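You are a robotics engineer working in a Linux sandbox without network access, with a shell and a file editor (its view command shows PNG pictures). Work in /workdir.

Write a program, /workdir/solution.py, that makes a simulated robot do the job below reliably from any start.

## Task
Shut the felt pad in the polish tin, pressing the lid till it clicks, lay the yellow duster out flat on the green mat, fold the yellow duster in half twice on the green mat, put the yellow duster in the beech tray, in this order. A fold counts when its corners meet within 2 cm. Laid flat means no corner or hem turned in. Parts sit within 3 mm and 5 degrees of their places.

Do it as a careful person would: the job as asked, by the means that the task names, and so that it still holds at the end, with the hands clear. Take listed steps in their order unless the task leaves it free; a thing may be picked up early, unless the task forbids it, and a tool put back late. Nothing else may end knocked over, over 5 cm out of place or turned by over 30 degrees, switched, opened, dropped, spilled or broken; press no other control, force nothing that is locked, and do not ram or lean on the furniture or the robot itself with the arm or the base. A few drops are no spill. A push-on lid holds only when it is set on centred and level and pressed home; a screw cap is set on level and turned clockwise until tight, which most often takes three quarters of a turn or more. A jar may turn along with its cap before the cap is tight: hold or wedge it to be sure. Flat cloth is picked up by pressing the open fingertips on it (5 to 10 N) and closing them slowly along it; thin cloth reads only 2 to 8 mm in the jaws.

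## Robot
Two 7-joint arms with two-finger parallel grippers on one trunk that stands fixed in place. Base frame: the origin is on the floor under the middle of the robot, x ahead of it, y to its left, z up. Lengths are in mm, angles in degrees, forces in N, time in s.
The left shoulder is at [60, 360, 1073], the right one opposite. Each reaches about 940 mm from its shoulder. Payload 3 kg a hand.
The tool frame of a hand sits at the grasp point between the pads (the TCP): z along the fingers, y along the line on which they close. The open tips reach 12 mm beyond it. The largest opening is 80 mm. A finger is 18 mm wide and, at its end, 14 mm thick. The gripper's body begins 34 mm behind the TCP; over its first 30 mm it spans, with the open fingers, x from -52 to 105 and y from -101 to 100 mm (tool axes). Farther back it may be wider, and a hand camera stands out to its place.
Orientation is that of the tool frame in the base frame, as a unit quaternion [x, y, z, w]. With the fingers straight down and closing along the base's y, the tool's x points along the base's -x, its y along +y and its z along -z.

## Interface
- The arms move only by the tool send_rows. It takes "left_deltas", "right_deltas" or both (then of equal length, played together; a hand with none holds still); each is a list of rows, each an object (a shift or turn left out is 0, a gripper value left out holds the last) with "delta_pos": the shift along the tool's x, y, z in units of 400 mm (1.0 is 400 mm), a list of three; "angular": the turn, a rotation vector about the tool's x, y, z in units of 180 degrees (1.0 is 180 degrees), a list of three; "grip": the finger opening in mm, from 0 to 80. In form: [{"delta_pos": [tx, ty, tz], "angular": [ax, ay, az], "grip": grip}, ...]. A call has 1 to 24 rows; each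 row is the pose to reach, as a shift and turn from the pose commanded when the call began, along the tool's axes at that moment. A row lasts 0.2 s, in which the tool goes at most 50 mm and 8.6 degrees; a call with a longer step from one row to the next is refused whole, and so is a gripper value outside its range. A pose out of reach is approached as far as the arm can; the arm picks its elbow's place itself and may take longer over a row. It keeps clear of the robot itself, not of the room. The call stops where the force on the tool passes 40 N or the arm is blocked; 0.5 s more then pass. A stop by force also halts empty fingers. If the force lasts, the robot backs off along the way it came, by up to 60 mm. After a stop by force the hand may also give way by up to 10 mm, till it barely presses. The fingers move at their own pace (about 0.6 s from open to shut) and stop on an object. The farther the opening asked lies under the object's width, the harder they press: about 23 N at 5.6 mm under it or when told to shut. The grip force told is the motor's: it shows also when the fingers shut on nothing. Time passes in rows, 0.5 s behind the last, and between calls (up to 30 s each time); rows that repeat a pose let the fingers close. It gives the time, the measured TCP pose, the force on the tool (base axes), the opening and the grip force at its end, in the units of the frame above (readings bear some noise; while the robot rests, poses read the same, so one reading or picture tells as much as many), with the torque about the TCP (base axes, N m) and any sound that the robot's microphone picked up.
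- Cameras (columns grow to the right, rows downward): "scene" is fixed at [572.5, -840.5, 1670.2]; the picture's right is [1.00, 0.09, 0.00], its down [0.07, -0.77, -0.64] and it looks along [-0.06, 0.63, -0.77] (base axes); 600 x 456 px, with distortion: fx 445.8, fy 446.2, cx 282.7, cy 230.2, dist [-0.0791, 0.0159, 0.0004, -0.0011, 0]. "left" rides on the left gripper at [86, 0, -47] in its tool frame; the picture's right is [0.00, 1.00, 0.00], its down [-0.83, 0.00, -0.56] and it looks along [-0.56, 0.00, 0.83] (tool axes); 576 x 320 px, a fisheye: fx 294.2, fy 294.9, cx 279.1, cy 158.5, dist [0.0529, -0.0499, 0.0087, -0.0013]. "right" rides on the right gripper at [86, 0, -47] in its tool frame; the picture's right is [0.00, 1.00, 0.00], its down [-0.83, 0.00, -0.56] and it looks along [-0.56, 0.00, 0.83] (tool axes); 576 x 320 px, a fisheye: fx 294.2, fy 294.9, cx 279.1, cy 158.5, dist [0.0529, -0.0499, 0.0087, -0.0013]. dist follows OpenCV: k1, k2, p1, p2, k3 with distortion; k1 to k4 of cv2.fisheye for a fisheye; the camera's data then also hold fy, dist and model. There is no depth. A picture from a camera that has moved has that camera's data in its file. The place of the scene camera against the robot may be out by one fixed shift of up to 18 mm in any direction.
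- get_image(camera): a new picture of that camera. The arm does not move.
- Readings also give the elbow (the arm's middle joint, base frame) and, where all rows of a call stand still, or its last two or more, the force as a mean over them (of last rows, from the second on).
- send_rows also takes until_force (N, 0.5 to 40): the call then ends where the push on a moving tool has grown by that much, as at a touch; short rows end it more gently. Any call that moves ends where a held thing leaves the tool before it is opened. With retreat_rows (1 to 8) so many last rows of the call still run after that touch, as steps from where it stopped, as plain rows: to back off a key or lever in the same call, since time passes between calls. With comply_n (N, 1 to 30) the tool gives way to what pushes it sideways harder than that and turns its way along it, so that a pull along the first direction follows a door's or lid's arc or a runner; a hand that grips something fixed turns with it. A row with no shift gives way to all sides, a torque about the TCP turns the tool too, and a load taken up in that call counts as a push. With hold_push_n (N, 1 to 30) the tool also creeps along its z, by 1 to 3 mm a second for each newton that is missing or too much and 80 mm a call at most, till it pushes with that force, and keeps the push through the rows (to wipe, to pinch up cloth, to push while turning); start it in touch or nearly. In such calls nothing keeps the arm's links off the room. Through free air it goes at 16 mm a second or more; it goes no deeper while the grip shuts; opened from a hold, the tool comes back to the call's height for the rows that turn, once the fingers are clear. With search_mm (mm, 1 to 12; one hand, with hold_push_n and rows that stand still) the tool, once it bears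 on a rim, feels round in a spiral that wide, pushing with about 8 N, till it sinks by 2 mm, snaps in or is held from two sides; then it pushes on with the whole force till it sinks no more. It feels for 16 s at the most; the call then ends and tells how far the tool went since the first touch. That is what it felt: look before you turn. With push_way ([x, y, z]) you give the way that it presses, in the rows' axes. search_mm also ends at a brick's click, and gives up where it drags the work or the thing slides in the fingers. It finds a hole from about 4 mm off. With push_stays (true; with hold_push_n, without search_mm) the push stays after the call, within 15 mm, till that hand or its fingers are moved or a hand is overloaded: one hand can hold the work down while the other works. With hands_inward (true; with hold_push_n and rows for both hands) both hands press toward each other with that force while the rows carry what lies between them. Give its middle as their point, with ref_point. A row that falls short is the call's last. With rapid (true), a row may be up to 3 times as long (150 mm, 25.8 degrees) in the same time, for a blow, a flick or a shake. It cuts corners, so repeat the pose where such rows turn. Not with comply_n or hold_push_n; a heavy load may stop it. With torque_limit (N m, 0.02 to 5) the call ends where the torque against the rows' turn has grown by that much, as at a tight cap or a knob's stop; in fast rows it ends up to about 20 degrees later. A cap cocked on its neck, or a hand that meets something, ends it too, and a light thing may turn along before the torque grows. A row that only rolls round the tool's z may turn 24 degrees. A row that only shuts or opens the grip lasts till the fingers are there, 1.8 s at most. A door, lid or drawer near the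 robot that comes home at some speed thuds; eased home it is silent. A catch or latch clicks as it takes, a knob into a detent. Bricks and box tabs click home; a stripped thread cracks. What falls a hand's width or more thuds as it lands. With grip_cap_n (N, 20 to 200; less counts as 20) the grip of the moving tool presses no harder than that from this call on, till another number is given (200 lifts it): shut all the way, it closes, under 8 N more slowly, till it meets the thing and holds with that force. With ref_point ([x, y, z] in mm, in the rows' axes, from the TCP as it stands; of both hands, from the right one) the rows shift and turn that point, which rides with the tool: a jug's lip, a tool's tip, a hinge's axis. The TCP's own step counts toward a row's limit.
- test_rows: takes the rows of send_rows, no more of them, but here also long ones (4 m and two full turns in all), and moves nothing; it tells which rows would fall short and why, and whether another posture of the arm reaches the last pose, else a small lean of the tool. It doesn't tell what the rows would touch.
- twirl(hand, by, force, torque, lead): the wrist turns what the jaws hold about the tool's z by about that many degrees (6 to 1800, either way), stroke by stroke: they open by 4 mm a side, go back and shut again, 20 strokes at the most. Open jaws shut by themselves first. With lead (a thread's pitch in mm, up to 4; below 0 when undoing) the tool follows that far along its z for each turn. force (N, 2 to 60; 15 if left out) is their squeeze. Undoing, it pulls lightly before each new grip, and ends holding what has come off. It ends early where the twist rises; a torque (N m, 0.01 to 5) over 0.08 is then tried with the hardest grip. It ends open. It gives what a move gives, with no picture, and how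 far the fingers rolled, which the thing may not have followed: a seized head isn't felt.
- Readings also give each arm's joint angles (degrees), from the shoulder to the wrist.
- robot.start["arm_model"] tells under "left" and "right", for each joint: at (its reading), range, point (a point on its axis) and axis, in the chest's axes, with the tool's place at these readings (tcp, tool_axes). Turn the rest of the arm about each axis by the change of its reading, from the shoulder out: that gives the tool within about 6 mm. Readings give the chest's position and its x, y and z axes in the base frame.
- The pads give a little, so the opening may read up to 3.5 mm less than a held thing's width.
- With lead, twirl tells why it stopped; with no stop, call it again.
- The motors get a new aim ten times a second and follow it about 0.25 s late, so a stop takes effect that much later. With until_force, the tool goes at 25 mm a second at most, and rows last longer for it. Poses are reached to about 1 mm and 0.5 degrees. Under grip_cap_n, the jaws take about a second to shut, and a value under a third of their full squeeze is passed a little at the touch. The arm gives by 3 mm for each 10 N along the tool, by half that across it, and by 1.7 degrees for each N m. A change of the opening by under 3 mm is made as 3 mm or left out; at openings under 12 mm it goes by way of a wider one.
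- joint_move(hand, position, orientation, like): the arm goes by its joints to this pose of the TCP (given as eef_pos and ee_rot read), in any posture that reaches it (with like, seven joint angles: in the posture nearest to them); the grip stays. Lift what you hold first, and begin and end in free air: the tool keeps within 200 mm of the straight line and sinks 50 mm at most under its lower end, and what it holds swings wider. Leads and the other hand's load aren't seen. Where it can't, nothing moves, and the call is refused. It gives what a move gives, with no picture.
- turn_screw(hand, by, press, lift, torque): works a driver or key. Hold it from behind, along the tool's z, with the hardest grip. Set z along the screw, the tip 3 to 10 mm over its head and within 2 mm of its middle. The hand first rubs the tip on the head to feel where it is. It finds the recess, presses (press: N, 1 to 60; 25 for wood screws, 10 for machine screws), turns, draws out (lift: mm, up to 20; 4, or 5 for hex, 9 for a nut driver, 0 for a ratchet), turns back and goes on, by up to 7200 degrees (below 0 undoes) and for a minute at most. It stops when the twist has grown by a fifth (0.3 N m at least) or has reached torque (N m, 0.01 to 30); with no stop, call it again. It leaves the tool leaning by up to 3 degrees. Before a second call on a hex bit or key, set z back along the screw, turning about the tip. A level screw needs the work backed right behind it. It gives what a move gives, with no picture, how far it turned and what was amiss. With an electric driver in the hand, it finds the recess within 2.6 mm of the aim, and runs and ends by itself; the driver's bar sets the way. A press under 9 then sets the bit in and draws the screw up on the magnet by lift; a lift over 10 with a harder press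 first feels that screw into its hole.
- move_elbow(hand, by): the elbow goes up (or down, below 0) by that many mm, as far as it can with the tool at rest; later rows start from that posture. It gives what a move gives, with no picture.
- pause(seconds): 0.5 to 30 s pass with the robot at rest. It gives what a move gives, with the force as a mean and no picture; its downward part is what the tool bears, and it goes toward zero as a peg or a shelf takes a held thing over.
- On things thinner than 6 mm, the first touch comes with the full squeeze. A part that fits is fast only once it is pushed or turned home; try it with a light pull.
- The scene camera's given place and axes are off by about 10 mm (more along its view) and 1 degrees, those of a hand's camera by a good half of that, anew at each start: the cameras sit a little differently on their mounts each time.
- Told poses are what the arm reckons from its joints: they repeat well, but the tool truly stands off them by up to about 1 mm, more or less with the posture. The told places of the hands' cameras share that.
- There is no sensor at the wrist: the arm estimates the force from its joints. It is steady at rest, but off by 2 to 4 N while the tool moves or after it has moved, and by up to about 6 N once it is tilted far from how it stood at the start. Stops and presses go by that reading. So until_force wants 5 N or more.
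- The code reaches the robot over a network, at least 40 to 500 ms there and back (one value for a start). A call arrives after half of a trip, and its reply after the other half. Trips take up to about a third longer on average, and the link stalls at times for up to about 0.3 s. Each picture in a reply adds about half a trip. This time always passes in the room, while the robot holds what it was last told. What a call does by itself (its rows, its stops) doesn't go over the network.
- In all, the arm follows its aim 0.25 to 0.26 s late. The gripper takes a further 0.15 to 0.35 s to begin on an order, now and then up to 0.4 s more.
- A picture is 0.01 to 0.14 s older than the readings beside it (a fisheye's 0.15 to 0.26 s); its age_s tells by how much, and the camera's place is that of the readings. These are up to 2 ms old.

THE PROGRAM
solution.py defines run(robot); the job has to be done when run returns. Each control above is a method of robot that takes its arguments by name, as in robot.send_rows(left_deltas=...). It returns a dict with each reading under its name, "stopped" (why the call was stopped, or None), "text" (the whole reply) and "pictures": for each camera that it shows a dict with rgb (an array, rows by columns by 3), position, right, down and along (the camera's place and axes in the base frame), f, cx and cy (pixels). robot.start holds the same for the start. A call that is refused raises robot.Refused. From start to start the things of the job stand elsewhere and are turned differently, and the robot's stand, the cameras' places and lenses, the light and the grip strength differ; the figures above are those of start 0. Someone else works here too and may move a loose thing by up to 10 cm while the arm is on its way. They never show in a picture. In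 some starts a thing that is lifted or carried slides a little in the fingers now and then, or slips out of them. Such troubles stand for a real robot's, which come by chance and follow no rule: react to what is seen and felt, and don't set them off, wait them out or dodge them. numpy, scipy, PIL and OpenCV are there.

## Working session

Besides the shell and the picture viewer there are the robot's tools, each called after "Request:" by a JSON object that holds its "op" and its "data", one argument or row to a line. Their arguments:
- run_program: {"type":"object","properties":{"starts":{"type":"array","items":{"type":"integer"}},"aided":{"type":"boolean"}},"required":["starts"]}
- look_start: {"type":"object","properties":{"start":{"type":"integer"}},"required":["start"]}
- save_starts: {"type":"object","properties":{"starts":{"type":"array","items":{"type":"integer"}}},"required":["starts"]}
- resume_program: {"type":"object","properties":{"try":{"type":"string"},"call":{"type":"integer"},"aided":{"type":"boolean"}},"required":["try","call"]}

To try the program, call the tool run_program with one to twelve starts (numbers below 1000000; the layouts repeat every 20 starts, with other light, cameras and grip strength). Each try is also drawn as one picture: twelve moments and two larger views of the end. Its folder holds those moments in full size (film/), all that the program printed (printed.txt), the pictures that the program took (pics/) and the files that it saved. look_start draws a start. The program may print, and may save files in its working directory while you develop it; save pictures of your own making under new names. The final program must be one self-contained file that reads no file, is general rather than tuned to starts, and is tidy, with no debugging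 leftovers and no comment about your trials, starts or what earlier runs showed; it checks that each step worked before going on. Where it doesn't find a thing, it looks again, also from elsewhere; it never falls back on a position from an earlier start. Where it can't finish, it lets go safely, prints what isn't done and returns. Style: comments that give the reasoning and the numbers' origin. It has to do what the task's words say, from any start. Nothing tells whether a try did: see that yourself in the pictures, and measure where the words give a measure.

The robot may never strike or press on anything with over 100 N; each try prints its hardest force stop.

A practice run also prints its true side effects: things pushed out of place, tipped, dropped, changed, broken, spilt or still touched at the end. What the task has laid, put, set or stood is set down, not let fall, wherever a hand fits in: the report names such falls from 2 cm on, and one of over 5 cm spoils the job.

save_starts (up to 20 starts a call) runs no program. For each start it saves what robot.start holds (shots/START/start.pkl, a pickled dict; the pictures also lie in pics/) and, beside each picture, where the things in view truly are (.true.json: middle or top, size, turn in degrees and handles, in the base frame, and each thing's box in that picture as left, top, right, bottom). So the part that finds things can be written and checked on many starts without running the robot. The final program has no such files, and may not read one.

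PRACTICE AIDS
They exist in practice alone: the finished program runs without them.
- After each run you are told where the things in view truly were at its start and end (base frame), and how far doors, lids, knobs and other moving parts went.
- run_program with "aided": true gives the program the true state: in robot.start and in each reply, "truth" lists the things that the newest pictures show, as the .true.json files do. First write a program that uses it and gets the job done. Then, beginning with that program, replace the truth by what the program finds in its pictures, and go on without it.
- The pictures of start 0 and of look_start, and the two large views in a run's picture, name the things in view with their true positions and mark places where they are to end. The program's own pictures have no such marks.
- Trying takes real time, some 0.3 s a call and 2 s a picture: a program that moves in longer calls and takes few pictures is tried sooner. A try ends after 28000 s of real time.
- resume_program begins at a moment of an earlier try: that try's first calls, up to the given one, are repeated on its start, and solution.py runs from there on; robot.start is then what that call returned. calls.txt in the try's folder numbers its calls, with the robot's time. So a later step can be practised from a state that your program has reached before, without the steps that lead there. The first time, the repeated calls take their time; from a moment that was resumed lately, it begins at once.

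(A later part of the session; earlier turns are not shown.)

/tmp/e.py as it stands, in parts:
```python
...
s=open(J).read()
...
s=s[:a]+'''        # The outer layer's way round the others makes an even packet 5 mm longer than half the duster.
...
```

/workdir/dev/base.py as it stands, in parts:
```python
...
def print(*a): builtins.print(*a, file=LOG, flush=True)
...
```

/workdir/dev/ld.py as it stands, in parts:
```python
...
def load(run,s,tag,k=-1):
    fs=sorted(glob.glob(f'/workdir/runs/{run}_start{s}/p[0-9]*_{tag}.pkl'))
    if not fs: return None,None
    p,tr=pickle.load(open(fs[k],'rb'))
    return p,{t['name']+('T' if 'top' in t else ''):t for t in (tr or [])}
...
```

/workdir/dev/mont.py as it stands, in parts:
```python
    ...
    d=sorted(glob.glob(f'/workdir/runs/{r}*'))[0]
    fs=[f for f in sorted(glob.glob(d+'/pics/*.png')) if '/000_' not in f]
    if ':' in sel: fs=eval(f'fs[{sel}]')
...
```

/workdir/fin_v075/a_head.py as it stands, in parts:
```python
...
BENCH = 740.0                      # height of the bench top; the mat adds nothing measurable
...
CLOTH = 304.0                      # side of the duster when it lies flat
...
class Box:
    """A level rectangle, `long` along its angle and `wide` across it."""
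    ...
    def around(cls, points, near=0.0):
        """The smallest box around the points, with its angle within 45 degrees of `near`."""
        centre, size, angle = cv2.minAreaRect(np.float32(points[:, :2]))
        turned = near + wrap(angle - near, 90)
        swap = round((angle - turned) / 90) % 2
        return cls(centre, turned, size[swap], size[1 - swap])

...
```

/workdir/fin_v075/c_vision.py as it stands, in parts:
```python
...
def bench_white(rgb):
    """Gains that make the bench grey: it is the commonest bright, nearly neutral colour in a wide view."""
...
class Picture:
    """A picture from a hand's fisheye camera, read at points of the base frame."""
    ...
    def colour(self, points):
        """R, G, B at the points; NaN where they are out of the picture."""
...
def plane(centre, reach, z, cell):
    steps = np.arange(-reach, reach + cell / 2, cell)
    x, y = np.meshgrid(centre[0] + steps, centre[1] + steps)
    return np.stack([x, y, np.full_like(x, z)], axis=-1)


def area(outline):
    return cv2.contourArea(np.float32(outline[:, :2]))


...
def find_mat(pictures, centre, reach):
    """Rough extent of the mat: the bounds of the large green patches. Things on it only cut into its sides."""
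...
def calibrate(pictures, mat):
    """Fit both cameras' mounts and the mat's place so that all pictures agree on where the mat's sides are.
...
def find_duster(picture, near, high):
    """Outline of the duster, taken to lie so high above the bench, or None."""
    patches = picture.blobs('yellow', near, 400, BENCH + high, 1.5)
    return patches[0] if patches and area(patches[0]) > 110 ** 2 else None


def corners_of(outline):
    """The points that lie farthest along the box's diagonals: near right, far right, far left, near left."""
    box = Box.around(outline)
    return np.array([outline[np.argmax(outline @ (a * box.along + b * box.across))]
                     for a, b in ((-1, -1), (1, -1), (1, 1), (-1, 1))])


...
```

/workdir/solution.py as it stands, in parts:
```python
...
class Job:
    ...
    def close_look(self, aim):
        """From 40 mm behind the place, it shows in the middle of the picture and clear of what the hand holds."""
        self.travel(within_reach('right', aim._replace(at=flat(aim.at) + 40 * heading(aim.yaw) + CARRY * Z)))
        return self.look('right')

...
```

```bash
cd /workdir; cp solution.py final_v076.py; cat dev/res.py; ls -d runs/075*; grep PIC runs/075_start286/log.txt | cut -c1-70 | sed -n 12,34p
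cat > dev/t40.py <<'E'
import pickle,glob,sys,numpy as np
for d in sorted(glob.glob('runs/07[0-5]_start*')):
    fs=sorted(glob.glob(d+'/p*try_pad-close_look.pkl'))
    if not fs: continue
    p,t=pickle.load(open(fs[-1],'rb'))
    if not t: continue
    T={x['name']:x for x in t}
    if 'felt pad' in T and 'polish tin' in T:
        a,b=np.array(T['felt pad']['middle']),np.array(T['polish tin']['middle'])
        print(d[5:],np.round(a-b,1),round(float(np.hypot(*(a-b)[:2])),1),end=' | ')
E
python dev/t40.py
```

```text
"""python dev/res.py 'code' RUN:START:PIC ... : build a solution that resumes with the state saved at those pictures; prints the calls"""
import sys,pickle,os,numpy as np
code=sys.argv[1]; S={}
for a in sys.argv[2:]:
    run,s,n,*k=a.split(':'); d=f'/workdir/runs/{run}_start{s}'
    k=int(k[0]) if k else int([l for l in open(d+'/log.txt') if f'PIC p{int(n):02d}_' in l][0].split()[0][1:])
    t=float([l for l in open(d+'/calls.txt') if l.split()[0]==str(k)][0].split()[1])
    S[t]=pickle.load(open(f'{d}/s{int(n):02d}.pk','rb')); print(f'{run}_start{s} call {k} t={t}')
os.system('cd /workdir; sh dev/mk.sh fin/a_head.py fin/b_robot.py fin/c_vision.py fin/d_job.py dev/shim.py dev/var.py')
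open('/workdir/solution.py','a').write(f'\nSTATES = pickle.loads({pickle.dumps(S)!r})\ndef TASK(job):\n    {code}\n')
runs/075_start280
runs/075_start281
runs/075_start283
runs/075_start285
runs/075_start286
runs/075_start288
runs/075_start291
runs/075_start293
runs/075_start295
runs/075_start296
runs/075_start298
runs/075_start299
#37 PIC p12_survey right ([[393, 129, 761], [346, 195, 761], [642, 242
#40 PIC p13_put_pad_in_tin-see_tray right ([[393, 129, 761], [346, 195
#43 PIC p14_put_pad_in_tin-seek right ([[393, 129, 761], [346, 195, 76
#46 PIC p15_put_pad_in_tin-seek right ([[393, 129, 761], [346, 195, 76
#49 PIC p16_put_pad_in_tin-seek right ([[393, 129, 761], [346, 195, 76
#53 PIC p17_approach-close_look right ([[393, 129, 761], [346, 195, 76
#65 PIC p18_approach-close_look right ([[393, 129, 761], [346, 195, 76
#68 PIC p19_approach-close_look right ([[393, 129, 761], [346, 195, 76
#79 PIC p20_approach-close_look right ([[393, 129, 761], [346, 195, 76
#82 PIC p21_approach-close_look right ([[393, 129, 761], [346, 195, 76
#91 PIC p22_approach-close_look right ([[393, 129, 761], [346, 195, 76
#96 PIC p23_put_pad_in_tin-try_pad right ([[393, 129, 761], [346, 195,
#101 PIC p24_try_pad-close_look right ([[393, 129, 761], [346, 195, 76
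#105 PIC p25_approach-close_look right ([[393, 129, 761], [346, 195, 7
#115 PIC p26_approach-close_look right ([[393, 129, 761], [346, 195, 7
#126 PIC p27_try_lid-close_look right ([[393, 129, 761], [346, 195, 76
#129 PIC p28_make_room-see_board left ([[393, 129, 761], [346, 195, 76
#133 PIC p29_make_room-see_tray right ([[393, 129, 761], [346, 195, 76
#136 PIC p30_slide_tray-see_tray right ([[393, 129, 761], [346, 195, 7
#147 PIC p31_slide_tray-see_tray right ([[393, 129, 761], [346, 195, 7
#150 PIC p32_fetch_duster-see_board left ([[393, 129, 761], [346, 195,
#153 PIC p33_fetch_duster-see_duster left ([[393, 129, 761], [346, 195
#166 PIC p34_fetch_duster-see_duster right ([[410, -203, 741], [366, -Traceback (most recent call last):
  File "/workdir/dev/t40.py", line 9, in <module>
    a,b=np.array(T['felt pad']['middle']),np.array(T['polish tin']['middle'])
                 ~~~~~~~~~~~~~^^^^^^^^^^
KeyError: 'middle'
```

```bash
cd /workdir; python - <<'E'
import pickle,glob
p,t=pickle.load(open('runs/075_start286/p24_try_pad-close_look.pkl','rb'))
for x in t: print({k:v for k,v in x.items() if k not in('box',)})
E
cat dev/var.py | head -60
```

```text
{'name': 'polish tin', 'centre': [787.0, -346.0, 760.0], 'size': [56.0, 56.0, 41.0], 'yaw': 105.0, 'tilt': 0, 'foot_top_z': [740.0, 781.0]}
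{'name': 'felt pad', 'centre': [787.0, -345.0, 770.0], 'size': [40.0, 40.0, 17.0], 'yaw': 0.0, 'tilt': 0, 'foot_top_z': [762.0, 779.0]}
{'name': 'red tin lid', 'centre': [544.0, -532.0, 748.0], 'size': [59.0, 58.0, 16.0], 'yaw': 169.0, 'tilt': 0, 'foot_top_z': [740.0, 756.0]}
{'name': 'yellow duster', 'centre': [516.0, 184.0, 765.0], 'corners': [[377.0, 239.0, 772.0], [356.0, 135.0, 761.0], [655.0, 128.0, 763.0], [678.0, 228.0, 764.0]], 'top_z': 780.0, 'own_corners': [[393.0, 129.0, 761.0], [346.0, 195.0, 761.0], [642.0, 242.0, 773.0], [688.0, 169.0, 761.0]], 'lies_open': 0.37}
{'name': 'green mat', 'top': [538.0, -100.0, 740.0], 'size': [400.0, 420.0], 'yaw': -90.0}
{'name': 'beech tray', 'top': [520.0, -326.0, 746.0], 'size': [222.0, 222.0], 'yaw': -94.0}
{'name': 'raised ash panel', 'centre': [563.0, 385.0, 808.0], 'size': [106.0, 121.0, 14.0], 'yaw': -90.0, 'tilt': 90, 'foot_top_z': [748.0, 869.0]}
{'name': 'raised ash panel', 'centre': [633.0, 385.0, 808.0], 'size': [106.0, 121.0, 14.0], 'yaw': -90.0, 'tilt': 90, 'foot_top_z': [748.0, 869.0]}
{'name': 'oak end rail', 'centre': [418.0, 360.0, 750.0], 'size': [36.0, 146.0, 20.0], 'yaw': -91.0, 'tilt': 0, 'foot_top_z': [740.0, 760.0]}
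{'name': 'polished walnut board', 'centre': [509.0, 154.0, 750.0], 'size': [170.0, 360.0, 20.0], 'yaw': -97.0, 'tilt': 0, 'foot_top_z': [740.0, 760.0]}
{'name': 'oak double grooved rail', 'centre': [418.0, 430.0, 750.0], 'size': [36.0, 146.0, 20.0], 'yaw': -88.0, 'tilt': 0, 'foot_top_z': [740.0, 760.0]}
{'name': 'beech tray', 'centre': [520.0, -326.0, 753.0], 'size': [236.0, 236.0, 26.0], 'yaw': -94.0, 'tilt': 0, 'foot_top_z': [740.0, 766.0]}
{'name': 'oak end rail', 'centre': [418.0, 500.0, 750.0], 'size': [36.0, 146.0, 20.0], 'yaw': -85.0, 'tilt': 0, 'foot_top_z': [740.0, 760.0]}

def _boxed(v): return Box(v[1]['centre'], v[1]['angle'], v[1]['long'], v[1]['wide']) if isinstance(v, tuple) else [_boxed(x) for x in v] if isinstance(v, list) else v
def _resumed(robot):
    global SPY
    SPY = Spy(robot); job = Job(SPY)
    state = STATES[min(STATES, key=lambda t: abs(t - robot.start['time']))]
    for k, v in state.items(): setattr(job, k, _boxed(v))
    if job.hem_line is None and job.lane is not None: job.hem_line = np.clip(20, job.lane[1] - 25, min(job.lane[1] + 85, job.mat.centre[1] + 115))
    try: TASK(job)
    except Unfinished as trouble: print('Unfinished:', trouble)
run = _resumed
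```

```bash
cd /workdir; sed -i "s/'middle'/'centre'/g" dev/t40.py; python dev/t40.py; echo; for s in 280 281 286; do grep "PIC.*try_lid-close_look" runs/075_start$s/log.txt | cut -c1-50; done
```

```text
075_start280 [-1.  1. 10.] 1.4 | 075_start281 [ 0. -1. 10.] 1.0 | 075_start283 [-1. -1. 10.] 1.4 | 075_start285 [ 0.  0. 10.] 0.0 | 075_start286 [ 0.  1. 10.] 1.0 | 075_start288 [-1. -1. 10.] 1.4 | 075_start291 [-1.  1. 10.] 1.4 | 075_start293 [ 0.  0. 10.] 0.0 | 075_start295 [ 1.  0. 10.] 1.0 | 075_start296 [ 0.  0. 10.] 0.0 | 075_start298 [ 0.  0. 10.] 0.0 | 075_start299 [ 1.  0. 10.] 1.0 | 
#96 PIC p23_try_lid-close_look right ([[399, 205, 
#100 PIC p23_try_lid-close_look right ([[390, 195,
#126 PIC p27_try_lid-close_look right ([[393, 129,
```

```bash
cd /workdir; python dev/res.py "job.places.pop('lid', None); home = job.places['tin']; spot = next(home + far * heading(way) for far in (80, 100, 60) for way in (-90, -45, 0, 135) if job.tray.gap(home + far * heading(way)) > 60 and job.grasp_at('tin', home + far * heading(way), GRASPS['tin'], 0)); print(home, spot); job.tin_home = home; job.carry_tin(spot); job.seek('shut tin'); print(job.places); job.put_back(); job.seek('shut tin'); print(job.places)" 075:280:23 075:281:23 075:286:27
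```

```text
075_start280 call 96 t=112.3
075_start281 call 100 t=116.1
075_start286 call 126 t=147.2
```

Request:
{"op": "resume_program", "data": {
  "try": "075_start280",
  "call": 96,
  "aided": true
}}

```text
start 280: the program ran to its end; ended at 156 s after 36 calls; force stops 0; side effects: none; picture: runs/077_start280/film.png
truly, at the start (base frame, mm): polish tin middle [829.0, -361.0, 760.0], turned -110.0 degrees; felt pad middle [713.0, -320.0, 749.0], turned -162.0 degrees; red tin lid middle [707.0, -504.0, 748.0], turned 170.0 degrees; yellow duster middle [519.0, 266.0, 761.0], its own corners [[399.0, 205.0, 761.0], [348.0, 266.0, 761.0], [641.0, 329.0, 749.0], [691.0, 262.0, 761.0]], 37% lying open; green mat top [538.0, -50.0, 740.0], turned -90.0 degrees; beech tray top [441.0, -396.0, 746.0], turned -89.0 degrees; polished walnut board middle [527.0, 191.0, 750.0], turned -87.0 degrees; raised ash panel middle [563.0, 435.0, 808.0], turned -90.0 degrees; oak end rail middle [418.0, 410.0, 750.0], turned -91.0 degrees; raised ash panel middle [633.0, 435.0, 808.0], turned -90.0 degrees
truly, at the end (base frame, mm): polish tin middle [829.0, -360.0, 760.0], turned -98.0 degrees; felt pad middle [830.0, -362.0, 770.0], turned -154.0 degrees; red tin lid middle [829.0, -360.0, 778.0], turned -175.0 degrees; yellow duster middle [519.0, 266.0, 761.0], its own corners [[399.0, 205.0, 761.0], [348.0, 266.0, 761.0], [641.0, 329.0, 749.0], [691.0, 262.0, 761.0]], 37% lying open; green mat top [538.0, -50.0, 740.0], turned -90.0 degrees; beech tray top [441.0, -396.0, 746.0], turned -89.0 degrees; raised ash panel middle [563.0, 435.0, 808.0], turned -90.0 degrees; raised ash panel middle [633.0, 435.0, 808.0], turned -90.0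 degrees; oak end rail middle [418.0, 410.0, 750.0], turned -91.0 degrees; oak double grooved rail middle [418.0, 480.0, 750.0], turned -88.0 degrees; polished walnut board middle [527.0, 191.0, 750.0], turned -87.0 degrees; oak end rail middle [418.0, 550.0, 750.0], turned -85.0 degrees; beech tray middle [441.0, -396.0, 753.0], turned -89.0 degrees
[ 828.8 -360.7    0. ] [ 828.8 -440.7    0. ]
{'tin': array([ 827.8, -440.4,    0. ])}
{'tin': array([ 829. , -359.2,    0. ])}
```

Request:
{"op": "resume_program", "data": {
  "try": "075_start281",
  "call": 100,
  "aided": true
}}

```text
start 281: the program ran to its end; ended at 160 s after 37 calls; force stops 0; side effects: none; picture: runs/078_start281/film.png
truly, at the start (base frame, mm): polish tin middle [684.0, -244.0, 760.0], turned 18.0 degrees; felt pad middle [670.0, -432.0, 749.0], turned -178.0 degrees; red tin lid middle [686.0, -353.0, 748.0], turned 117.0 degrees; yellow duster middle [523.0, 222.0, 765.0], its own corners [[390.0, 195.0, 761.0], [358.0, 270.0, 761.0], [658.0, 253.0, 774.0], [687.0, 171.0, 761.0]], 37% lying open; green mat top [488.0, 0.0, 740.0], turned -90.0 degrees; beech tray top [422.0, -323.0, 746.0], turned -76.0 degrees; polished walnut board middle [523.0, 223.0, 750.0], turned -103.0 degrees; beech tray middle [422.0, -323.0, 753.0], turned -76.0 degrees; raised ash panel middle [583.0, 485.0, 808.0], turned -90.0 degrees; raised ash panel middle [513.0, 485.0, 808.0], turned -90.0 degrees
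truly, at the end (base frame, mm): polish tin middle [683.0, -244.0, 760.0], turned 29.0 degrees; felt pad middle [684.0, -244.0, 770.0], turned -149.0 degrees; red tin lid middle [683.0, -244.0, 778.0], turned 128.0 degrees; yellow duster middle [523.0, 222.0, 765.0], its own corners [[390.0, 195.0, 761.0], [358.0, 270.0, 761.0], [658.0, 253.0, 774.0], [687.0, 171.0, 761.0]], 37% lying open; green mat top [488.0, 0.0, 740.0], turned -90.0 degrees; beech tray top [422.0, -323.0, 746.0], turned -76.0 degrees; raised ash panel middle [513.0, 485.0, 808.0], turned -90.0 degrees; raised ash panel middle [583.0, 485.0, 808.0], turned -90.0 degrees; oak end rail middle [368.0, 460.0, 750.0], turned -91.0 degrees; polished walnut board middle [523.0, 223.0, 750.0], turned -103.0 degrees; oak double grooved rail middle [368.0, 530.0, 750.0], turned -88.0 degrees; oak end rail middle [368.0, 600.0, 750.0], turned -85.0 degrees; beech tray middle [422.0, -323.0, 753.0], turned -76.0 degrees
[ 684.  -244.4    0. ] [ 684.  -324.4    0. ]
{'tin': array([ 683.6, -325.6,    0. ])}
{'tin': array([ 683.5, -244.7,    0. ])}
```

Request:
{"op": "resume_program", "data": {
  "try": "075_start286",
  "call": 126,
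  "aided": true
}}

```text
start 286: the program ran to its end; ended at 193 s after 37 calls; force stops 0; side effects: none; picture: runs/079_start286/film.png
truly, at the start (base frame, mm): polish tin middle [787.0, -346.0, 760.0], turned 105.0 degrees; felt pad middle [702.0, -525.0, 749.0], turned -6.0 degrees; red tin lid middle [544.0, -532.0, 748.0], turned 169.0 degrees; yellow duster middle [516.0, 184.0, 765.0], its own corners [[393.0, 129.0, 761.0], [346.0, 195.0, 761.0], [642.0, 242.0, 773.0], [688.0, 169.0, 761.0]], 37% lying open; green mat top [538.0, -100.0, 740.0], turned -90.0 degrees; beech tray top [520.0, -326.0, 746.0], turned -94.0 degrees; beech tray middle [520.0, -326.0, 753.0], turned -94.0 degrees; polished walnut board middle [509.0, 154.0, 750.0], turned -97.0 degrees; raised ash panel middle [563.0, 385.0, 808.0], turned -90.0 degrees; raised ash panel middle [633.0, 385.0, 808.0], turned -90.0 degrees
truly, at the end (base frame, mm): polish tin middle [786.0, -345.0, 760.0], turned 115.0 degrees; felt pad middle [786.0, -345.0, 770.0], turned 10.0 degrees; red tin lid middle [786.0, -345.0, 778.0], turned 170.0 degrees; yellow duster middle [516.0, 184.0, 765.0], its own corners [[393.0, 129.0, 761.0], [346.0, 195.0, 761.0], [642.0, 242.0, 773.0], [688.0, 169.0, 761.0]], 37% lying open; green mat top [538.0, -100.0, 740.0], turned -90.0 degrees; beech tray top [520.0, -326.0, 746.0], turned -94.0 degrees; raised ash panel middle [563.0, 385.0, 808.0], turned -90.0 degrees; raised ash panel middle [633.0, 385.0, 808.0], turned -90.0 degrees; oak end rail middle [418.0, 360.0, 750.0], turned -91.0 degrees; polished walnut board middle [509.0, 154.0, 750.0], turned -97.0 degrees; oak double grooved rail middle [418.0, 430.0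, 750.0], turned -88.0 degrees; oak end rail middle [418.0, 500.0, 750.0], turned -85.0 degrees; beech tray middle [520.0, -326.0, 753.0], turned -94.0 degrees
[ 785.6 -345.8    0. ] [ 785.6 -425.8    0. ]
{'tin': array([ 785.1, -424.5,    0. ])}
{'tin': array([ 784.2, -345. ,    0. ])}
```

```bash
cd /workdir; sh dev/mk.sh fin/a_head.py fin/b_robot.py fin/c_vision.py fin/d_job.py; cmp solution.py final_v076.py && echo same
```

```text
same
```

Request:
{"op": "run_program", "data": {
  "starts": [303,305,306,308,311,313,315,316,318,319],
  "aided": false
}}

```text
start 303: the program ran to its end; ended at 522 s after 342 calls; force stops 0; side effects: none; picture: runs/080_start303/film.png
truly, at the start (base frame, mm): polish tin middle [797.0, -227.0, 760.0], turned -96.0 degrees; felt pad middle [684.0, -434.0, 749.0], turned 109.0 degrees; red tin lid middle [732.0, -544.0, 748.0], turned -136.0 degrees; yellow duster middle [570.0, 139.0, 765.0], its own corners [[476.0, 42.0, 761.0], [407.0, 86.0, 761.0], [666.0, 239.0, 774.0], [735.0, 188.0, 761.0]], 38% lying open; green mat top [538.0, -100.0, 740.0], turned -90.0 degrees; beech tray top [509.0, -421.0, 746.0], turned -93.0 degrees; beech tray middle [509.0, -421.0, 753.0], turned -93.0 degrees; polished walnut board middle [570.0, 139.0, 750.0], turned -69.0 degrees; raised ash panel middle [563.0, 385.0, 808.0], turned -90.0 degrees; oak end rail middle [418.0, 360.0, 750.0], turned -91.0 degrees; raised ash panel middle [633.0, 385.0, 808.0], turned -90.0 degrees
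truly, at the end (base frame, mm): polish tin middle [801.0, -226.0, 760.0], turned -98.0 degrees; red tin lid middle [801.0, -226.0, 778.0], turned -142.0 degrees; yellow duster middle [512.0, -426.0, 751.0], its own corners [[434.0, -491.0, 752.0], [429.0, -490.0, 750.0], [428.0, -492.0, 748.0], [431.0, -487.0, 747.0]], 27% lying open; green mat top [538.0, -100.0, 740.0], turned -90.0 degrees; beech tray top [508.0, -423.0, 746.0], turned -93.0 degrees; polished walnut board middle [568.0, 165.0, 750.0], turned -76.0 degrees; raised ash panel middle [563.0, 385.0, 808.0], turned -90.0 degrees; oak end rail middle [418.0, 360.0, 750.0], turned -91.0 degrees; beech tray middle [508.0, -423.0, 753.0], turned -93.0 degrees; raised ash panel middle [633.0, 385.0, 808.0], turned -90.0 degrees; oak double grooved rail middle [418.0, 430.0, 750.0], turned -88.0 degrees
Done.

start 305: the program ran to its end; ended at 542 s after 333 calls; force stops 0; side effects: none; picture: runs/080_start305/film.png
truly, at the start (base frame, mm): polish tin middle [670.0, -219.0, 760.0], turned 33.0 degrees; felt pad middle [609.0, -334.0, 749.0], turned -135.0 degrees; red tin lid middle [762.0, -253.0, 748.0], turned 176.0 degrees; yellow duster middle [522.0, 335.0, 763.0], its own corners [[396.0, 284.0, 761.0], [358.0, 348.0, 741.0], [648.0, 390.0, 774.0], [693.0, 316.0, 761.0]], 37% lying open; green mat top [538.0, 50.0, 740.0], turned -90.0 degrees; beech tray top [443.0, -268.0, 746.0], turned -88.0 degrees; polished walnut board middle [587.0, 302.0, 750.0], turned -75.0 degrees; beech tray middle [443.0, -268.0, 753.0], turned -88.0 degrees
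truly, at the end (base frame, mm): polish tin middle [671.0, -219.0, 760.0], turned 33.0 degrees; red tin lid middle [671.0, -219.0, 778.0], turned -180.0 degrees; yellow duster middle [448.0, -269.0, 751.0], its own corners [[378.0, -345.0, 752.0], [375.0, -343.0, 750.0], [374.0, -345.0, 748.0], [375.0, -337.0, 747.0]], 27% lying open; green mat top [538.0, 50.0, 740.0], turned -90.0 degrees; beech tray top [444.0, -269.0, 746.0], turned -88.0 degrees; polished walnut board middle [587.0, 313.0, 750.0], turned -78.0 degrees; raised ash panel middle [563.0, 535.0, 808.0], turned -90.0 degrees; beech tray middle [444.0, -269.0, 753.0], turned -88.0 degrees; oak end rail middle [418.0, 510.0, 750.0], turned -91.0 degrees; raised ash panel middle [633.0, 535.0, 808.0], turned -90.0 degrees; oak double grooved rail middle [418.0, 580.0, 750.0], turned -88.0 degrees
Done.

start 306: the program ran to its end; ended at 594 s after 333 calls; force stops 0; side effects: none; picture: runs/080_start306/film.png
truly, at the start (base frame, mm): polish tin middle [787.0, -346.0, 760.0], turned 105.0 degrees; felt pad middle [702.0, -525.0, 749.0], turned -6.0 degrees; red tin lid middle [544.0, -532.0, 748.0], turned 169.0 degrees; yellow duster middle [516.0, 184.0, 765.0], its own corners [[393.0, 129.0, 761.0], [346.0, 195.0, 761.0], [642.0, 242.0, 773.0], [688.0, 169.0, 761.0]], 37% lying open; green mat top [538.0, -100.0, 740.0], turned -90.0 degrees; beech tray top [520.0, -326.0, 746.0], turned -94.0 degrees; beech tray middle [520.0, -326.0, 753.0], turned -94.0 degrees; polished walnut board middle [509.0, 154.0, 750.0], turned -97.0 degrees; raised ash panel middle [633.0, 385.0, 808.0], turned -90.0 degrees; raised ash panel middle [563.0, 385.0, 808.0], turned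 -90.0 degrees
truly, at the end (base frame, mm): polish tin middle [790.0, -346.0, 760.0], turned 106.0 degrees; red tin lid middle [790.0, -346.0, 778.0], turned 173.0 degrees; yellow duster middle [522.0, -330.0, 751.0], its own corners [[447.0, -401.0, 751.0], [441.0, -397.0, 751.0], [440.0, -396.0, 749.0], [444.0, -394.0, 747.0]], 27% lying open; green mat top [538.0, -100.0, 740.0], turned -90.0 degrees; beech tray top [519.0, -326.0, 746.0], turned -94.0 degrees; polished walnut board middle [509.0, 154.0, 750.0], turned -97.0 degrees; raised ash panel middle [563.0, 385.0, 808.0], turned -90.0 degrees; oak end rail middle [418.0, 360.0, 750.0], turned -91.0 degrees; raised ash panel middle [633.0, 385.0, 808.0], turned -90.0 degrees; oak double grooved rail middle [418.0, 430.0, 750.0], turned -88.0 degrees; beech tray middle [519.0, -326.0, 753.0], turned -94.0 degrees; oak end rail middle [418.0, 500.0, 750.0], turned -85.0 degrees
Done.

start 308: the program ran to its end; ended at 482 s after 319 calls; force stops 0; side effects: none; picture: runs/080_start308/film.png
truly, at the start (base frame, mm): polish tin middle [658.0, -255.0, 760.0], turned 92.0 degrees; felt pad middle [835.0, -171.0, 749.0], turned -136.0 degrees; red tin lid middle [684.0, -372.0, 748.0], turned 119.0 degrees; yellow duster middle [528.0, 341.0, 765.0], its own corners [[409.0, 275.0, 761.0], [357.0, 336.0, 760.0], [648.0, 410.0, 774.0], [700.0, 341.0, 761.0]], 37% lying open; green mat top [538.0, 50.0, 740.0], turned -90.0 degrees; beech tray top [474.0, -224.0, 746.0], turned -101.0 degrees; beech tray middle [474.0, -224.0, 753.0], turned -101.0 degrees; polished walnut board middle [559.0, 340.0, 750.0], turned -97.0 degrees; raised ash panel middle [563.0, 535.0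, 808.0], turned -90.0 degrees; raised ash panel middle [633.0, 535.0, 808.0], turned -90.0 degrees; oak end rail middle [418.0, 510.0, 750.0], turned -91.0 degrees
truly, at the end (base frame, mm): polish tin middle [658.0, -257.0, 760.0], turned 89.0 degrees; red tin lid middle [658.0, -257.0, 778.0], turned 115.0 degrees; yellow duster middle [480.0, -225.0, 751.0], its own corners [[393.0, -277.0, 753.0], [390.0, -276.0, 752.0], [387.0, -277.0, 749.0], [391.0, -274.0, 747.0]], 27% lying open; green mat top [538.0, 50.0, 740.0], turned -90.0 degrees; beech tray top [475.0, -224.0, 746.0], turned -101.0 degrees; polished walnut board middle [559.0, 340.0, 750.0], turned -97.0 degrees; raised ash panel middle [563.0, 535.0, 808.0], turned -90.0 degrees; oak end rail middle [418.0, 510.0, 750.0], turned -91.0 degrees; raised ash panel middle [633.0, 535.0, 808.0], turned -90.0 degrees; beech tray middle [475.0, -224.0, 753.0], turned -101.0 degrees; oak double grooved rail middle [418.0, 580.0, 750.0], turned -88.0 degrees
Done.

start 311: the program ran to its end; ended at 495 s after 308 calls; force stops 0; side effects: none; picture: runs/080_start311/film.png
truly, at the start (base frame, mm): polish tin middle [725.0, -276.0, 760.0], turned 112.0 degrees; felt pad middle [642.0, -276.0, 749.0], turned 106.0 degrees; red tin lid middle [712.0, -372.0, 748.0], turned -146.0 degrees; yellow duster middle [521.0, 235.0, 763.0], its own corners [[398.0, 184.0, 753.0], [355.0, 250.0, 741.0], [648.0, 290.0, 773.0], [692.0, 215.0, 761.0]], 37% lying open; green mat top [538.0, -50.0, 740.0], turned -90.0 degrees; beech tray top [448.0, -391.0, 746.0], turned -90.0 degrees; beech tray middle [448.0, -391.0, 753.0], turned -90.0 degrees; polished walnut board middle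 [597.0, 223.0, 750.0], turned -93.0 degrees; raised ash panel middle [563.0, 435.0, 808.0], turned -90.0 degrees; oak end rail middle [418.0, 410.0, 750.0], turned -91.0 degrees; raised ash panel middle [633.0, 435.0, 808.0], turned -90.0 degrees
truly, at the end (base frame, mm): polish tin middle [726.0, -276.0, 760.0], turned 111.0 degrees; red tin lid middle [726.0, -276.0, 778.0], turned -149.0 degrees; yellow duster middle [447.0, -391.0, 751.0], its own corners [[371.0, -459.0, 752.0], [367.0, -457.0, 750.0], [366.0, -459.0, 748.0], [369.0, -455.0, 747.0]], 27% lying open; green mat top [538.0, -50.0, 740.0], turned -90.0 degrees; beech tray top [446.0, -392.0, 746.0], turned -90.0 degrees; polished walnut board middle [597.0, 223.0, 750.0], turned -93.0 degrees; raised ash panel middle [563.0, 435.0, 808.0], turned -90.0 degrees; oak end rail middle [418.0, 410.0, 750.0], turned -91.0 degrees; raised ash panel middle [633.0, 435.0, 808.0], turned -90.0 degrees; beech tray middle [446.0, -392.0, 753.0], turned -90.0 degrees; oak double grooved rail middle [418.0, 480.0, 750.0], turned -88.0 degrees; oak end rail middle [418.0, 550.0, 750.0], turned -85.0 degrees
Done.

start 313: the program ran to its end; ended at 509 s after 320 calls; force stops 0; side effects: none; picture: runs/080_start313/film.png
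truly, at the start (base frame, mm): polish tin middle [580.0, -451.0, 760.0], turned 165.0 degrees; felt pad middle [788.0, -269.0, 749.0], turned -94.0 degrees; red tin lid middle [877.0, -367.0, 748.0], turned -45.0 degrees; yellow duster middle [579.0, 232.0, 765.0], its own corners [[457.0, 172.0, 761.0], [407.0, 235.0, 761.0], [701.0, 296.0, 774.0], [750.0, 225.0, 758.0]], 37% lying open; green mat top [588.0, -50.0, 740.0], turned -90.0 degrees; beech tray top [590.0, -268.0, 746.0], turned -90.0 degrees; polished walnut board middle [553.0, 268.0, 750.0], turned -90.0 degrees; beech tray middle [590.0, -268.0, 753.0], turned -90.0 degrees; raised ash panel middle [613.0, 435.0, 808.0], turned -90.0 degrees; oak end rail middle [468.0, 410.0, 750.0], turned -91.0 degrees; raised ash panel middle [683.0, 435.0, 808.0], turned -90.0 degrees
truly, at the end (base frame, mm): polish tin middle [583.0, -450.0, 760.0], turned 165.0 degrees; red tin lid middle [583.0, -450.0, 778.0], turned -43.0 degrees; yellow duster middle [589.0, -269.0, 751.0], its own corners [[517.0, -342.0, 751.0], [512.0, -339.0, 750.0], [513.0, -339.0, 749.0], [514.0, -335.0, 747.0]], 27% lying open; green mat top [588.0, -50.0, 740.0], turned -90.0 degrees; beech tray top [589.0, -268.0, 746.0], turned -90.0 degrees; polished walnut board middle [553.0, 268.0, 750.0], turned -90.0 degrees; raised ash panel middle [613.0, 435.0, 808.0], turned -90.0 degrees; oak end rail middle [468.0, 410.0, 750.0], turned -91.0 degrees; raised ash panel middle [683.0, 435.0, 808.0], turned -90.0 degrees; oak double grooved rail middle [468.0, 480.0, 750.0], turned -88.0 degrees; beech tray middle [589.0, -268.0, 753.0], turned -90.0 degrees; oak end rail middle [468.0, 550.0, 750.0], turned -85.0 degrees
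Done.

start 315: the program ran to its end; ended at 629 s after 341 calls; force stops 0; side effects: none; picture: runs/080_start315/film.png
truly, at the start (base frame, mm): polish tin middle [742.0, -420.0, 760.0], turned 54.0 degrees; felt pad middle [679.0, -532.0, 749.0], turned -67.0 degrees; red tin lid middle [745.0, -297.0, 748.0], turned -9.0 degrees; yellow duster middle [474.0, 195.0, 761.0], its own corners [[357.0, 127.0, 761.0], [303.0, 185.0, 761.0], [591.0, 265.0, 748.0], [645.0, 203.0, 760.0]], 37% lying open; green mat top [488.0, -100.0, 740.0], turned -90.0 degrees; beech tray top [456.0, -313.0, 746.0], turned -101.0 degrees; beech tray middle [456.0, -313.0, 753.0], turned -101.0 degrees; polished walnut board middle [459.0, 125.0, 750.0], turned -84.0 degrees; raised ash panel middle [583.0, 385.0, 808.0], turned -90.0 degrees
truly, at the end (base frame, mm): polish tin middle [746.0, -421.0, 760.0], turned 56.0 degrees; red tin lid middle [746.0, -421.0, 778.0], turned -7.0 degrees; yellow duster middle [458.0, -318.0, 751.0], its own corners [[370.0, -371.0, 751.0], [368.0, -369.0, 750.0], [367.0, -373.0, 749.0], [369.0, -370.0, 747.0]], 27% lying open; green mat top [488.0, -100.0, 740.0], turned -90.0 degrees; beech tray top [456.0, -315.0, 746.0], turned -101.0 degrees; polished walnut board middle [460.0, 141.0, 750.0], turned -87.0 degrees; raised ash panel middle [513.0, 385.0, 808.0], turned -90.0 degrees; raised ash panel middle [583.0, 385.0, 808.0], turned -90.0 degrees; oak end rail middle [368.0, 360.0, 750.0], turned -91.0 degrees; beech tray middle [456.0, -315.0, 753.0], turned -101.0 degrees; oak double grooved rail middle [368.0, 430.0, 750.0], turned -88.0 degrees; oak end rail middle [368.0, 500.0, 750.0], turned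 -85.0 degrees
Trying again: a finger landed on the lid.
Done.

start 316: the program ran to its end; ended at 499 s after 332 calls; force stops 0; side effects: none; picture: runs/080_start316/film.png
truly, at the start (base frame, mm): polish tin middle [648.0, -215.0, 760.0], turned -13.0 degrees; felt pad middle [780.0, -264.0, 749.0], turned -86.0 degrees; red tin lid middle [673.0, -340.0, 748.0], turned -44.0 degrees; yellow duster middle [518.0, 285.0, 759.0], its own corners [[402.0, 223.0, 741.0], [348.0, 291.0, 741.0], [641.0, 346.0, 773.0], [689.0, 275.0, 761.0]], 37% lying open; green mat top [538.0, 0.0, 740.0], turned -90.0 degrees; beech tray top [455.0, -246.0, 746.0], turned -99.0 degrees; beech tray middle [455.0, -246.0, 753.0], turned -99.0 degrees; polished walnut board middle [659.0, 307.0, 750.0], turned -94.0 degrees; raised ash panel middle [563.0, 485.0, 808.0], turned -90.0 degrees; raised ash panel middle [633.0, 485.0, 808.0], turned -90.0 degrees; oak end rail middle [418.0, 460.0, 750.0], turned -91.0 degrees; oak double grooved rail middle [418.0, 530.0, 750.0], turned -88.0 degrees
truly, at the end (base frame, mm): polish tin middle [650.0, -216.0, 760.0], turned -11.0 degrees; red tin lid middle [650.0, -216.0, 778.0], turned -39.0 degrees; yellow duster middle [459.0, -247.0, 751.0], its own corners [[376.0, -306.0, 752.0], [373.0, -305.0, 750.0], [371.0, -304.0, 749.0], [374.0, -302.0, 747.0]], 27% lying open; green mat top [538.0, 0.0, 740.0], turned -90.0 degrees; beech tray top [456.0, -246.0, 746.0], turned -99.0 degrees; raised ash panel middle [563.0, 485.0, 808.0], turned -90.0 degrees; polished walnut board middle [659.0, 307.0, 750.0], turned -94.0 degrees; oak end rail middle [418.0, 460.0, 750.0], turned -91.0 degrees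; raised ash panel middle [633.0, 485.0, 808.0], turned -90.0 degrees; beech tray middle [456.0, -246.0, 753.0], turned -99.0 degrees; oak double grooved rail middle [418.0, 530.0, 750.0], turned -88.0 degrees; oak end rail middle [418.0, 600.0, 750.0], turned -85.0 degrees
Done.

start 318: the program ran to its end; ended at 507 s after 332 calls; force stops 0; side effects: none; picture: runs/080_start318/film.png
truly, at the start (base frame, mm): polish tin middle [766.0, -279.0, 760.0], turned -110.0 degrees; felt pad middle [866.0, -290.0, 749.0], turned 103.0 degrees; red tin lid middle [770.0, -467.0, 748.0], turned -6.0 degrees; yellow duster middle [572.0, 242.0, 764.0], its own corners [[452.0, 181.0, 761.0], [408.0, 244.0, 743.0], [694.0, 308.0, 773.0], [744.0, 237.0, 761.0]], 37% lying open; green mat top [588.0, -50.0, 740.0], turned -90.0 degrees; beech tray top [537.0, -312.0, 746.0], turned -89.0 degrees; polished walnut board middle [618.0, 251.0, 750.0], turned -80.0 degrees; beech tray middle [537.0, -312.0, 753.0], turned -89.0 degrees; raised ash panel middle [683.0, 435.0, 808.0], turned -90.0 degrees; raised ash panel middle [613.0, 435.0, 808.0], turned -90.0 degrees; oak end rail middle [468.0, 410.0, 750.0], turned -91.0 degrees
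truly, at the end (base frame, mm): polish tin middle [768.0, -279.0, 760.0], turned -110.0 degrees; red tin lid middle [768.0, -279.0, 778.0], turned -12.0 degrees; yellow duster middle [537.0, -314.0, 751.0], its own corners [[466.0, -388.0, 752.0], [463.0, -387.0, 750.0], [463.0, -387.0, 749.0], [464.0, -384.0, 747.0]], 27% lying open; green mat top [588.0, -50.0, 740.0], turned -90.0 degrees; beech tray top [538.0, -313.0, 746.0], turned -89.0 degrees; polished walnut board middle [618.0, 251.0, 750.0], turned -80.0 degrees; oak end rail middle [468.0, 410.0, 750.0], turned -91.0 degrees; raised ash panel middle [613.0, 435.0, 808.0], turned -90.0 degrees; beech tray middle [538.0, -313.0, 753.0], turned -89.0 degrees; raised ash panel middle [683.0, 435.0, 808.0], turned -90.0 degrees; oak double grooved rail middle [468.0, 480.0, 750.0], turned -88.0 degrees; oak end rail middle [468.0, 550.0, 750.0], turned -85.0 degrees
Done.

start 319: the program ran to its end; ended at 589 s after 343 calls; force stops 0; side effects: none; picture: runs/080_start319/film.png
truly, at the start (base frame, mm): polish tin middle [762.0, -146.0, 760.0], turned -77.0 degrees; felt pad middle [617.0, -244.0, 749.0], turned 105.0 degrees; red tin lid middle [609.0, -365.0, 748.0], turned -1.0 degrees; yellow duster middle [522.0, 333.0, 764.0], its own corners [[398.0, 279.0, 761.0], [357.0, 342.0, 741.0], [648.0, 390.0, 773.0], [694.0, 318.0, 761.0]], 36% lying open; green mat top [538.0, 50.0, 740.0], turned -90.0 degrees; beech tray top [443.0, -186.0, 746.0], turned -94.0 degrees; polished walnut board middle [586.0, 320.0, 750.0], turned -105.0 degrees; raised ash panel middle [563.0, 535.0, 808.0], turned -90.0 degrees; raised ash panel middle [633.0, 535.0, 808.0], turned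 -90.0 degrees; beech tray middle [443.0, -186.0, 753.0], turned -94.0 degrees; oak end rail middle [418.0, 510.0, 750.0], turned -91.0 degrees; oak double grooved rail middle [418.0, 580.0, 750.0], turned -88.0 degrees
truly, at the end (base frame, mm): polish tin middle [768.0, -148.0, 760.0], turned -77.0 degrees; red tin lid middle [768.0, -148.0, 778.0], turned -5.0 degrees; yellow duster middle [445.0, -187.0, 751.0], its own corners [[366.0, -253.0, 752.0], [363.0, -250.0, 750.0], [360.0, -252.0, 748.0], [366.0, -250.0, 747.0]], 27% lying open; green mat top [538.0, 50.0, 740.0], turned -90.0 degrees; beech tray top [445.0, -187.0, 746.0], turned -94.0 degrees; polished walnut board middle [586.0, 321.0, 750.0], turned -105.0 degrees; raised ash panel middle [563.0, 535.0, 808.0], turned -90.0 degrees; oak end rail middle [418.0, 510.0, 750.0], turned -91.0 degrees; raised ash panel middle [633.0, 535.0, 808.0], turned -90.0 degrees; beech tray middle [445.0, -187.0, 753.0], turned -94.0 degrees; oak double grooved rail middle [418.0, 580.0, 750.0], turned -88.0 degrees; oak end rail middle [418.0, 650.0, 750.0], turned -85.0 degrees
Done.
```

```bash
cd /workdir; cat runs/080_start315/pics/003_left.json | head -c 700; echo; cat > dev/audit.py <<'E'
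"""python dev/audit.py RUN... : contact sheet of flat / fold 1 / fold 2 / tray from the pictures of unaided tries"""
import sys,glob,json,os,cv2,numpy as np
from PIL import Image
exec(open('/workdir/final_v076.py').read())
def load(f):
    j=json.load(open(f[:-4]+'.json')); j['rgb']=np.array(Image.open(f).convert('RGB')); j.setdefault('f',j.get('fx')); return j
rows=[]
for d in sorted(d for r in sys.argv[1:] for d in glob.glob(f'/workdir/runs/{r}_start*')):
    fs=[f for f in sorted(glob.glob(d+'/pics/*.png')) if not os.path.basename(f).startswith('000')]
    hand=lambda f:f[:-4].split('_')[-1]
    white={hand(f):bench_white(load(f)['rgb']) for f in fs[:2]}
    pics=[(hand(f),Picture(load(f),white[hand(f)],np.zeros(6))) for f in fs[:12]]
    mount,mat,miss=calibrate(pics,find_mat([p for _,p in pics[:2]],550*X,450))
    seq=[]
    for f in fs[22:]:
        p=Picture(load(f),white[hand(f)],mount[hand(f)])
        if p.origin[2]<BENCH+330: continue
        o=find_duster(p,mat.centre,3)
        if o is not None: seq.append((f,p,o,area(o)/CLOTH**2))
    i=max(k for k,s in enumerate(seq) if s[3]>0.9)
    j=next(k for k in range(i+1,len(seq)) if seq[k][3]<0.33)
    tiles=[];txt=os.path.basename(d)
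    for n,k in enumerate((i,i+1,j,len(seq)-1)):
        f,p,o,a=seq[k]; c=corners_of(o); b=Box.around(o)
        g=plane(mat.centre if n<3 else b.centre,230,BENCH+3,460/155)[:156,:156]
        tiles.append(np.uint8(np.clip(np.nan_to_num(p.colour(g))*1.25,0,255)))
        sides=np.linalg.norm(c-np.roll(c,1,0),axis=1)
        txt+=f' | {a:.2f} sides {np.int_(sides).tolist()}'+(f' inmat {-max(map(mat.gap,c)):.0f}' if n<3 else '')
    print(txt)
    t=np.hstack(tiles); cv2.putText(t,d[-3:],(2,12),0,0.45,(255,0,0),1); rows.append(t)
if len(rows)%2: rows.append(rows[0]*0)
Image.fromarray(np.vstack([np.hstack(rows[k:k+2]) for k in range(0,len(rows),2)])).save('/workdir/viz/audit.png')
E
python dev/audit.py 076 080
```

```text
{"position": [509.6, 278.5, 1214.6], "right": [0.0033, 1.0, -0.0002], "down": [0.9974, -0.0032, 0.0724], "along": [0.0724, -0.0004, -0.9974], "f": 294.2, "cx": 279.1, "cy": 158.5, "fy": 294.9, "dist": [0.0529, -0.0499, 0.0087, -0.0013], "model": "fisheye", "age_s": 0.229}
076_start300 | 1.00 sides [304, 304, 307, 301] inmat 25 | 0.52 sides [313, 152, 309, 148] inmat 10 | 0.27 sides [160, 157, 154, 150] inmat 57 | 0.23 sides [136, 159, 130, 162]
076_start301 | 1.02 sides [307, 304, 310, 303] inmat 16 | 0.52 sides [313, 153, 313, 148] inmat 8 | 0.27 sides [160, 156, 154, 150] inmat 88 | 0.27 sides [147, 154, 159, 160]
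076_start302 | 1.00 sides [304, 303, 307, 304] inmat 18 | 0.52 sides [313, 150, 309, 151] inmat 7 | 0.26 sides [157, 156, 154, 151] inmat 93 | 0.28 sides [156, 151, 162, 159]
076_start304 | 1.00 sides [301, 304, 307, 303] inmat 18 | 0.51 sides [313, 151, 309, 148] inmat 10 | 0.27 sides [159, 156, 153, 151] inmat 64 | 0.28 sides [158, 154, 161, 159]
076_start307 | 1.01 sides [304, 306, 309, 300] inmat 33 | 0.52 sides [313, 151, 312, 148] inmat 33 | 0.27 sides [159, 153, 153, 150] inmat 51 | 0.28 sides [157, 156, 161, 160]
076_start309 | 0.99 sides [301, 306, 307, 304] inmat 19 | 0.51 sides [313, 150, 310, 150] inmat 12 | 0.27 sides [157, 156, 153, 151] inmat 64 | 0.28 sides [156, 155, 161, 157]
076_start310 | 0.99 sides [301, 304, 309, 301] inmat 19 | 0.51 sides [313, 150, 310, 147] inmat 13 | 0.26 sides [157, 154, 151, 153] inmat 100 | 0.28 sides [157, 156, 160, 159]
076_start312 | 1.00 sides [304, 304, 307, 303] inmat 16 | 0.51 sides [310, 151, 309, 150] inmat 12 | 0.26 sides [156, 153, 151, 151] inmat 100 | 0.28 sides [160, 150, 161, 154]
076_start314 | 1.00 sides [301, 306, 307, 303] inmat 18 | 0.51 sides [310, 153, 309, 150] inmat 12 | 0.26 sides [165, 153, 153, 151] inmat 58 | 0.24 sides [136, 159, 133, 162]
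076_start317 | 1.01 sides [304, 307, 309, 303] inmat 18 | 0.52 sides [313, 153, 310, 147] inmat 8 | 0.27 sides [156, 151, 154, 153] inmat 68 | 0.28 sides [160, 151, 160, 154]
080_start303 | 1.00 sides [304, 306, 307, 303] inmat 16 | 0.51 sides [315, 153, 310, 150] inmat 7 | 0.27 sides [159, 157, 155, 151] inmat 68 | 0.27 sides [159, 160, 144, 160]
080_start305 | 1.00 sides [304, 304, 307, 301] inmat 18 | 0.52 sides [312, 151, 309, 150] inmat 8 | 0.26 sides [157, 153, 154, 151] inmat 90 | 0.28 sides [159, 154, 162, 160]
080_start306 | 1.01 sides [304, 306, 307, 303] inmat 19 | 0.52 sides [316, 151, 312, 148] inmat 10 | 0.26 sides [159, 154, 154, 151] inmat 57 | 0.28 sides [159, 152, 161, 158]
080_start308 | 1.01 sides [306, 306, 309, 303] inmat 39 | 0.52 sides [312, 153, 310, 150] inmat 36 | 0.27 sides [159, 162, 154, 151] inmat 104 | 0.28 sides [156, 155, 164, 161]
080_start311 | 1.00 sides [303, 304, 307, 303] inmat 38 | 0.51 sides [312, 151, 309, 150] inmat 42 | 0.27 sides [159, 160, 153, 150] inmat 44 | 0.24 sides [148, 159, 129, 160]
080_start313 | 1.01 sides [304, 304, 307, 303] inmat 30 | 0.52 sides [312, 151, 309, 148] inmat 30 | 0.27 sides [160, 156, 153, 150] inmat 47 | 0.28 sides [159, 152, 162, 157]
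080_start315 | 1.01 sides [306, 307, 307, 303] inmat 18 | 0.51 sides [312, 150, 313, 148] inmat 10 | 0.27 sides [159, 156, 153, 151] inmat 61 | 0.28 sides [156, 151, 163, 158]
080_start316 | 1.00 sides [303, 306, 309, 303] inmat 30 | 0.51 sides [313, 151, 310, 148] inmat 28 | 0.26 sides [157, 154, 154, 151] inmat 99 | 0.28 sides [158, 152, 161, 161]
080_start318 | 1.00 sides [301, 306, 307, 303] inmat 30 | 0.51 sides [312, 152, 309, 148] inmat 28 | 0.27 sides [156, 157, 154, 151] inmat 51 | 0.28 sides [159, 153, 162, 154]
080_start319 | 1.00 sides [303, 306, 309, 304] inmat 14 | 0.51 sides [315, 151, 310, 147] inmat 6 | 0.27 sides [160, 159, 153, 151] inmat 91 | 0.28 sides [159, 154, 164, 161]
```

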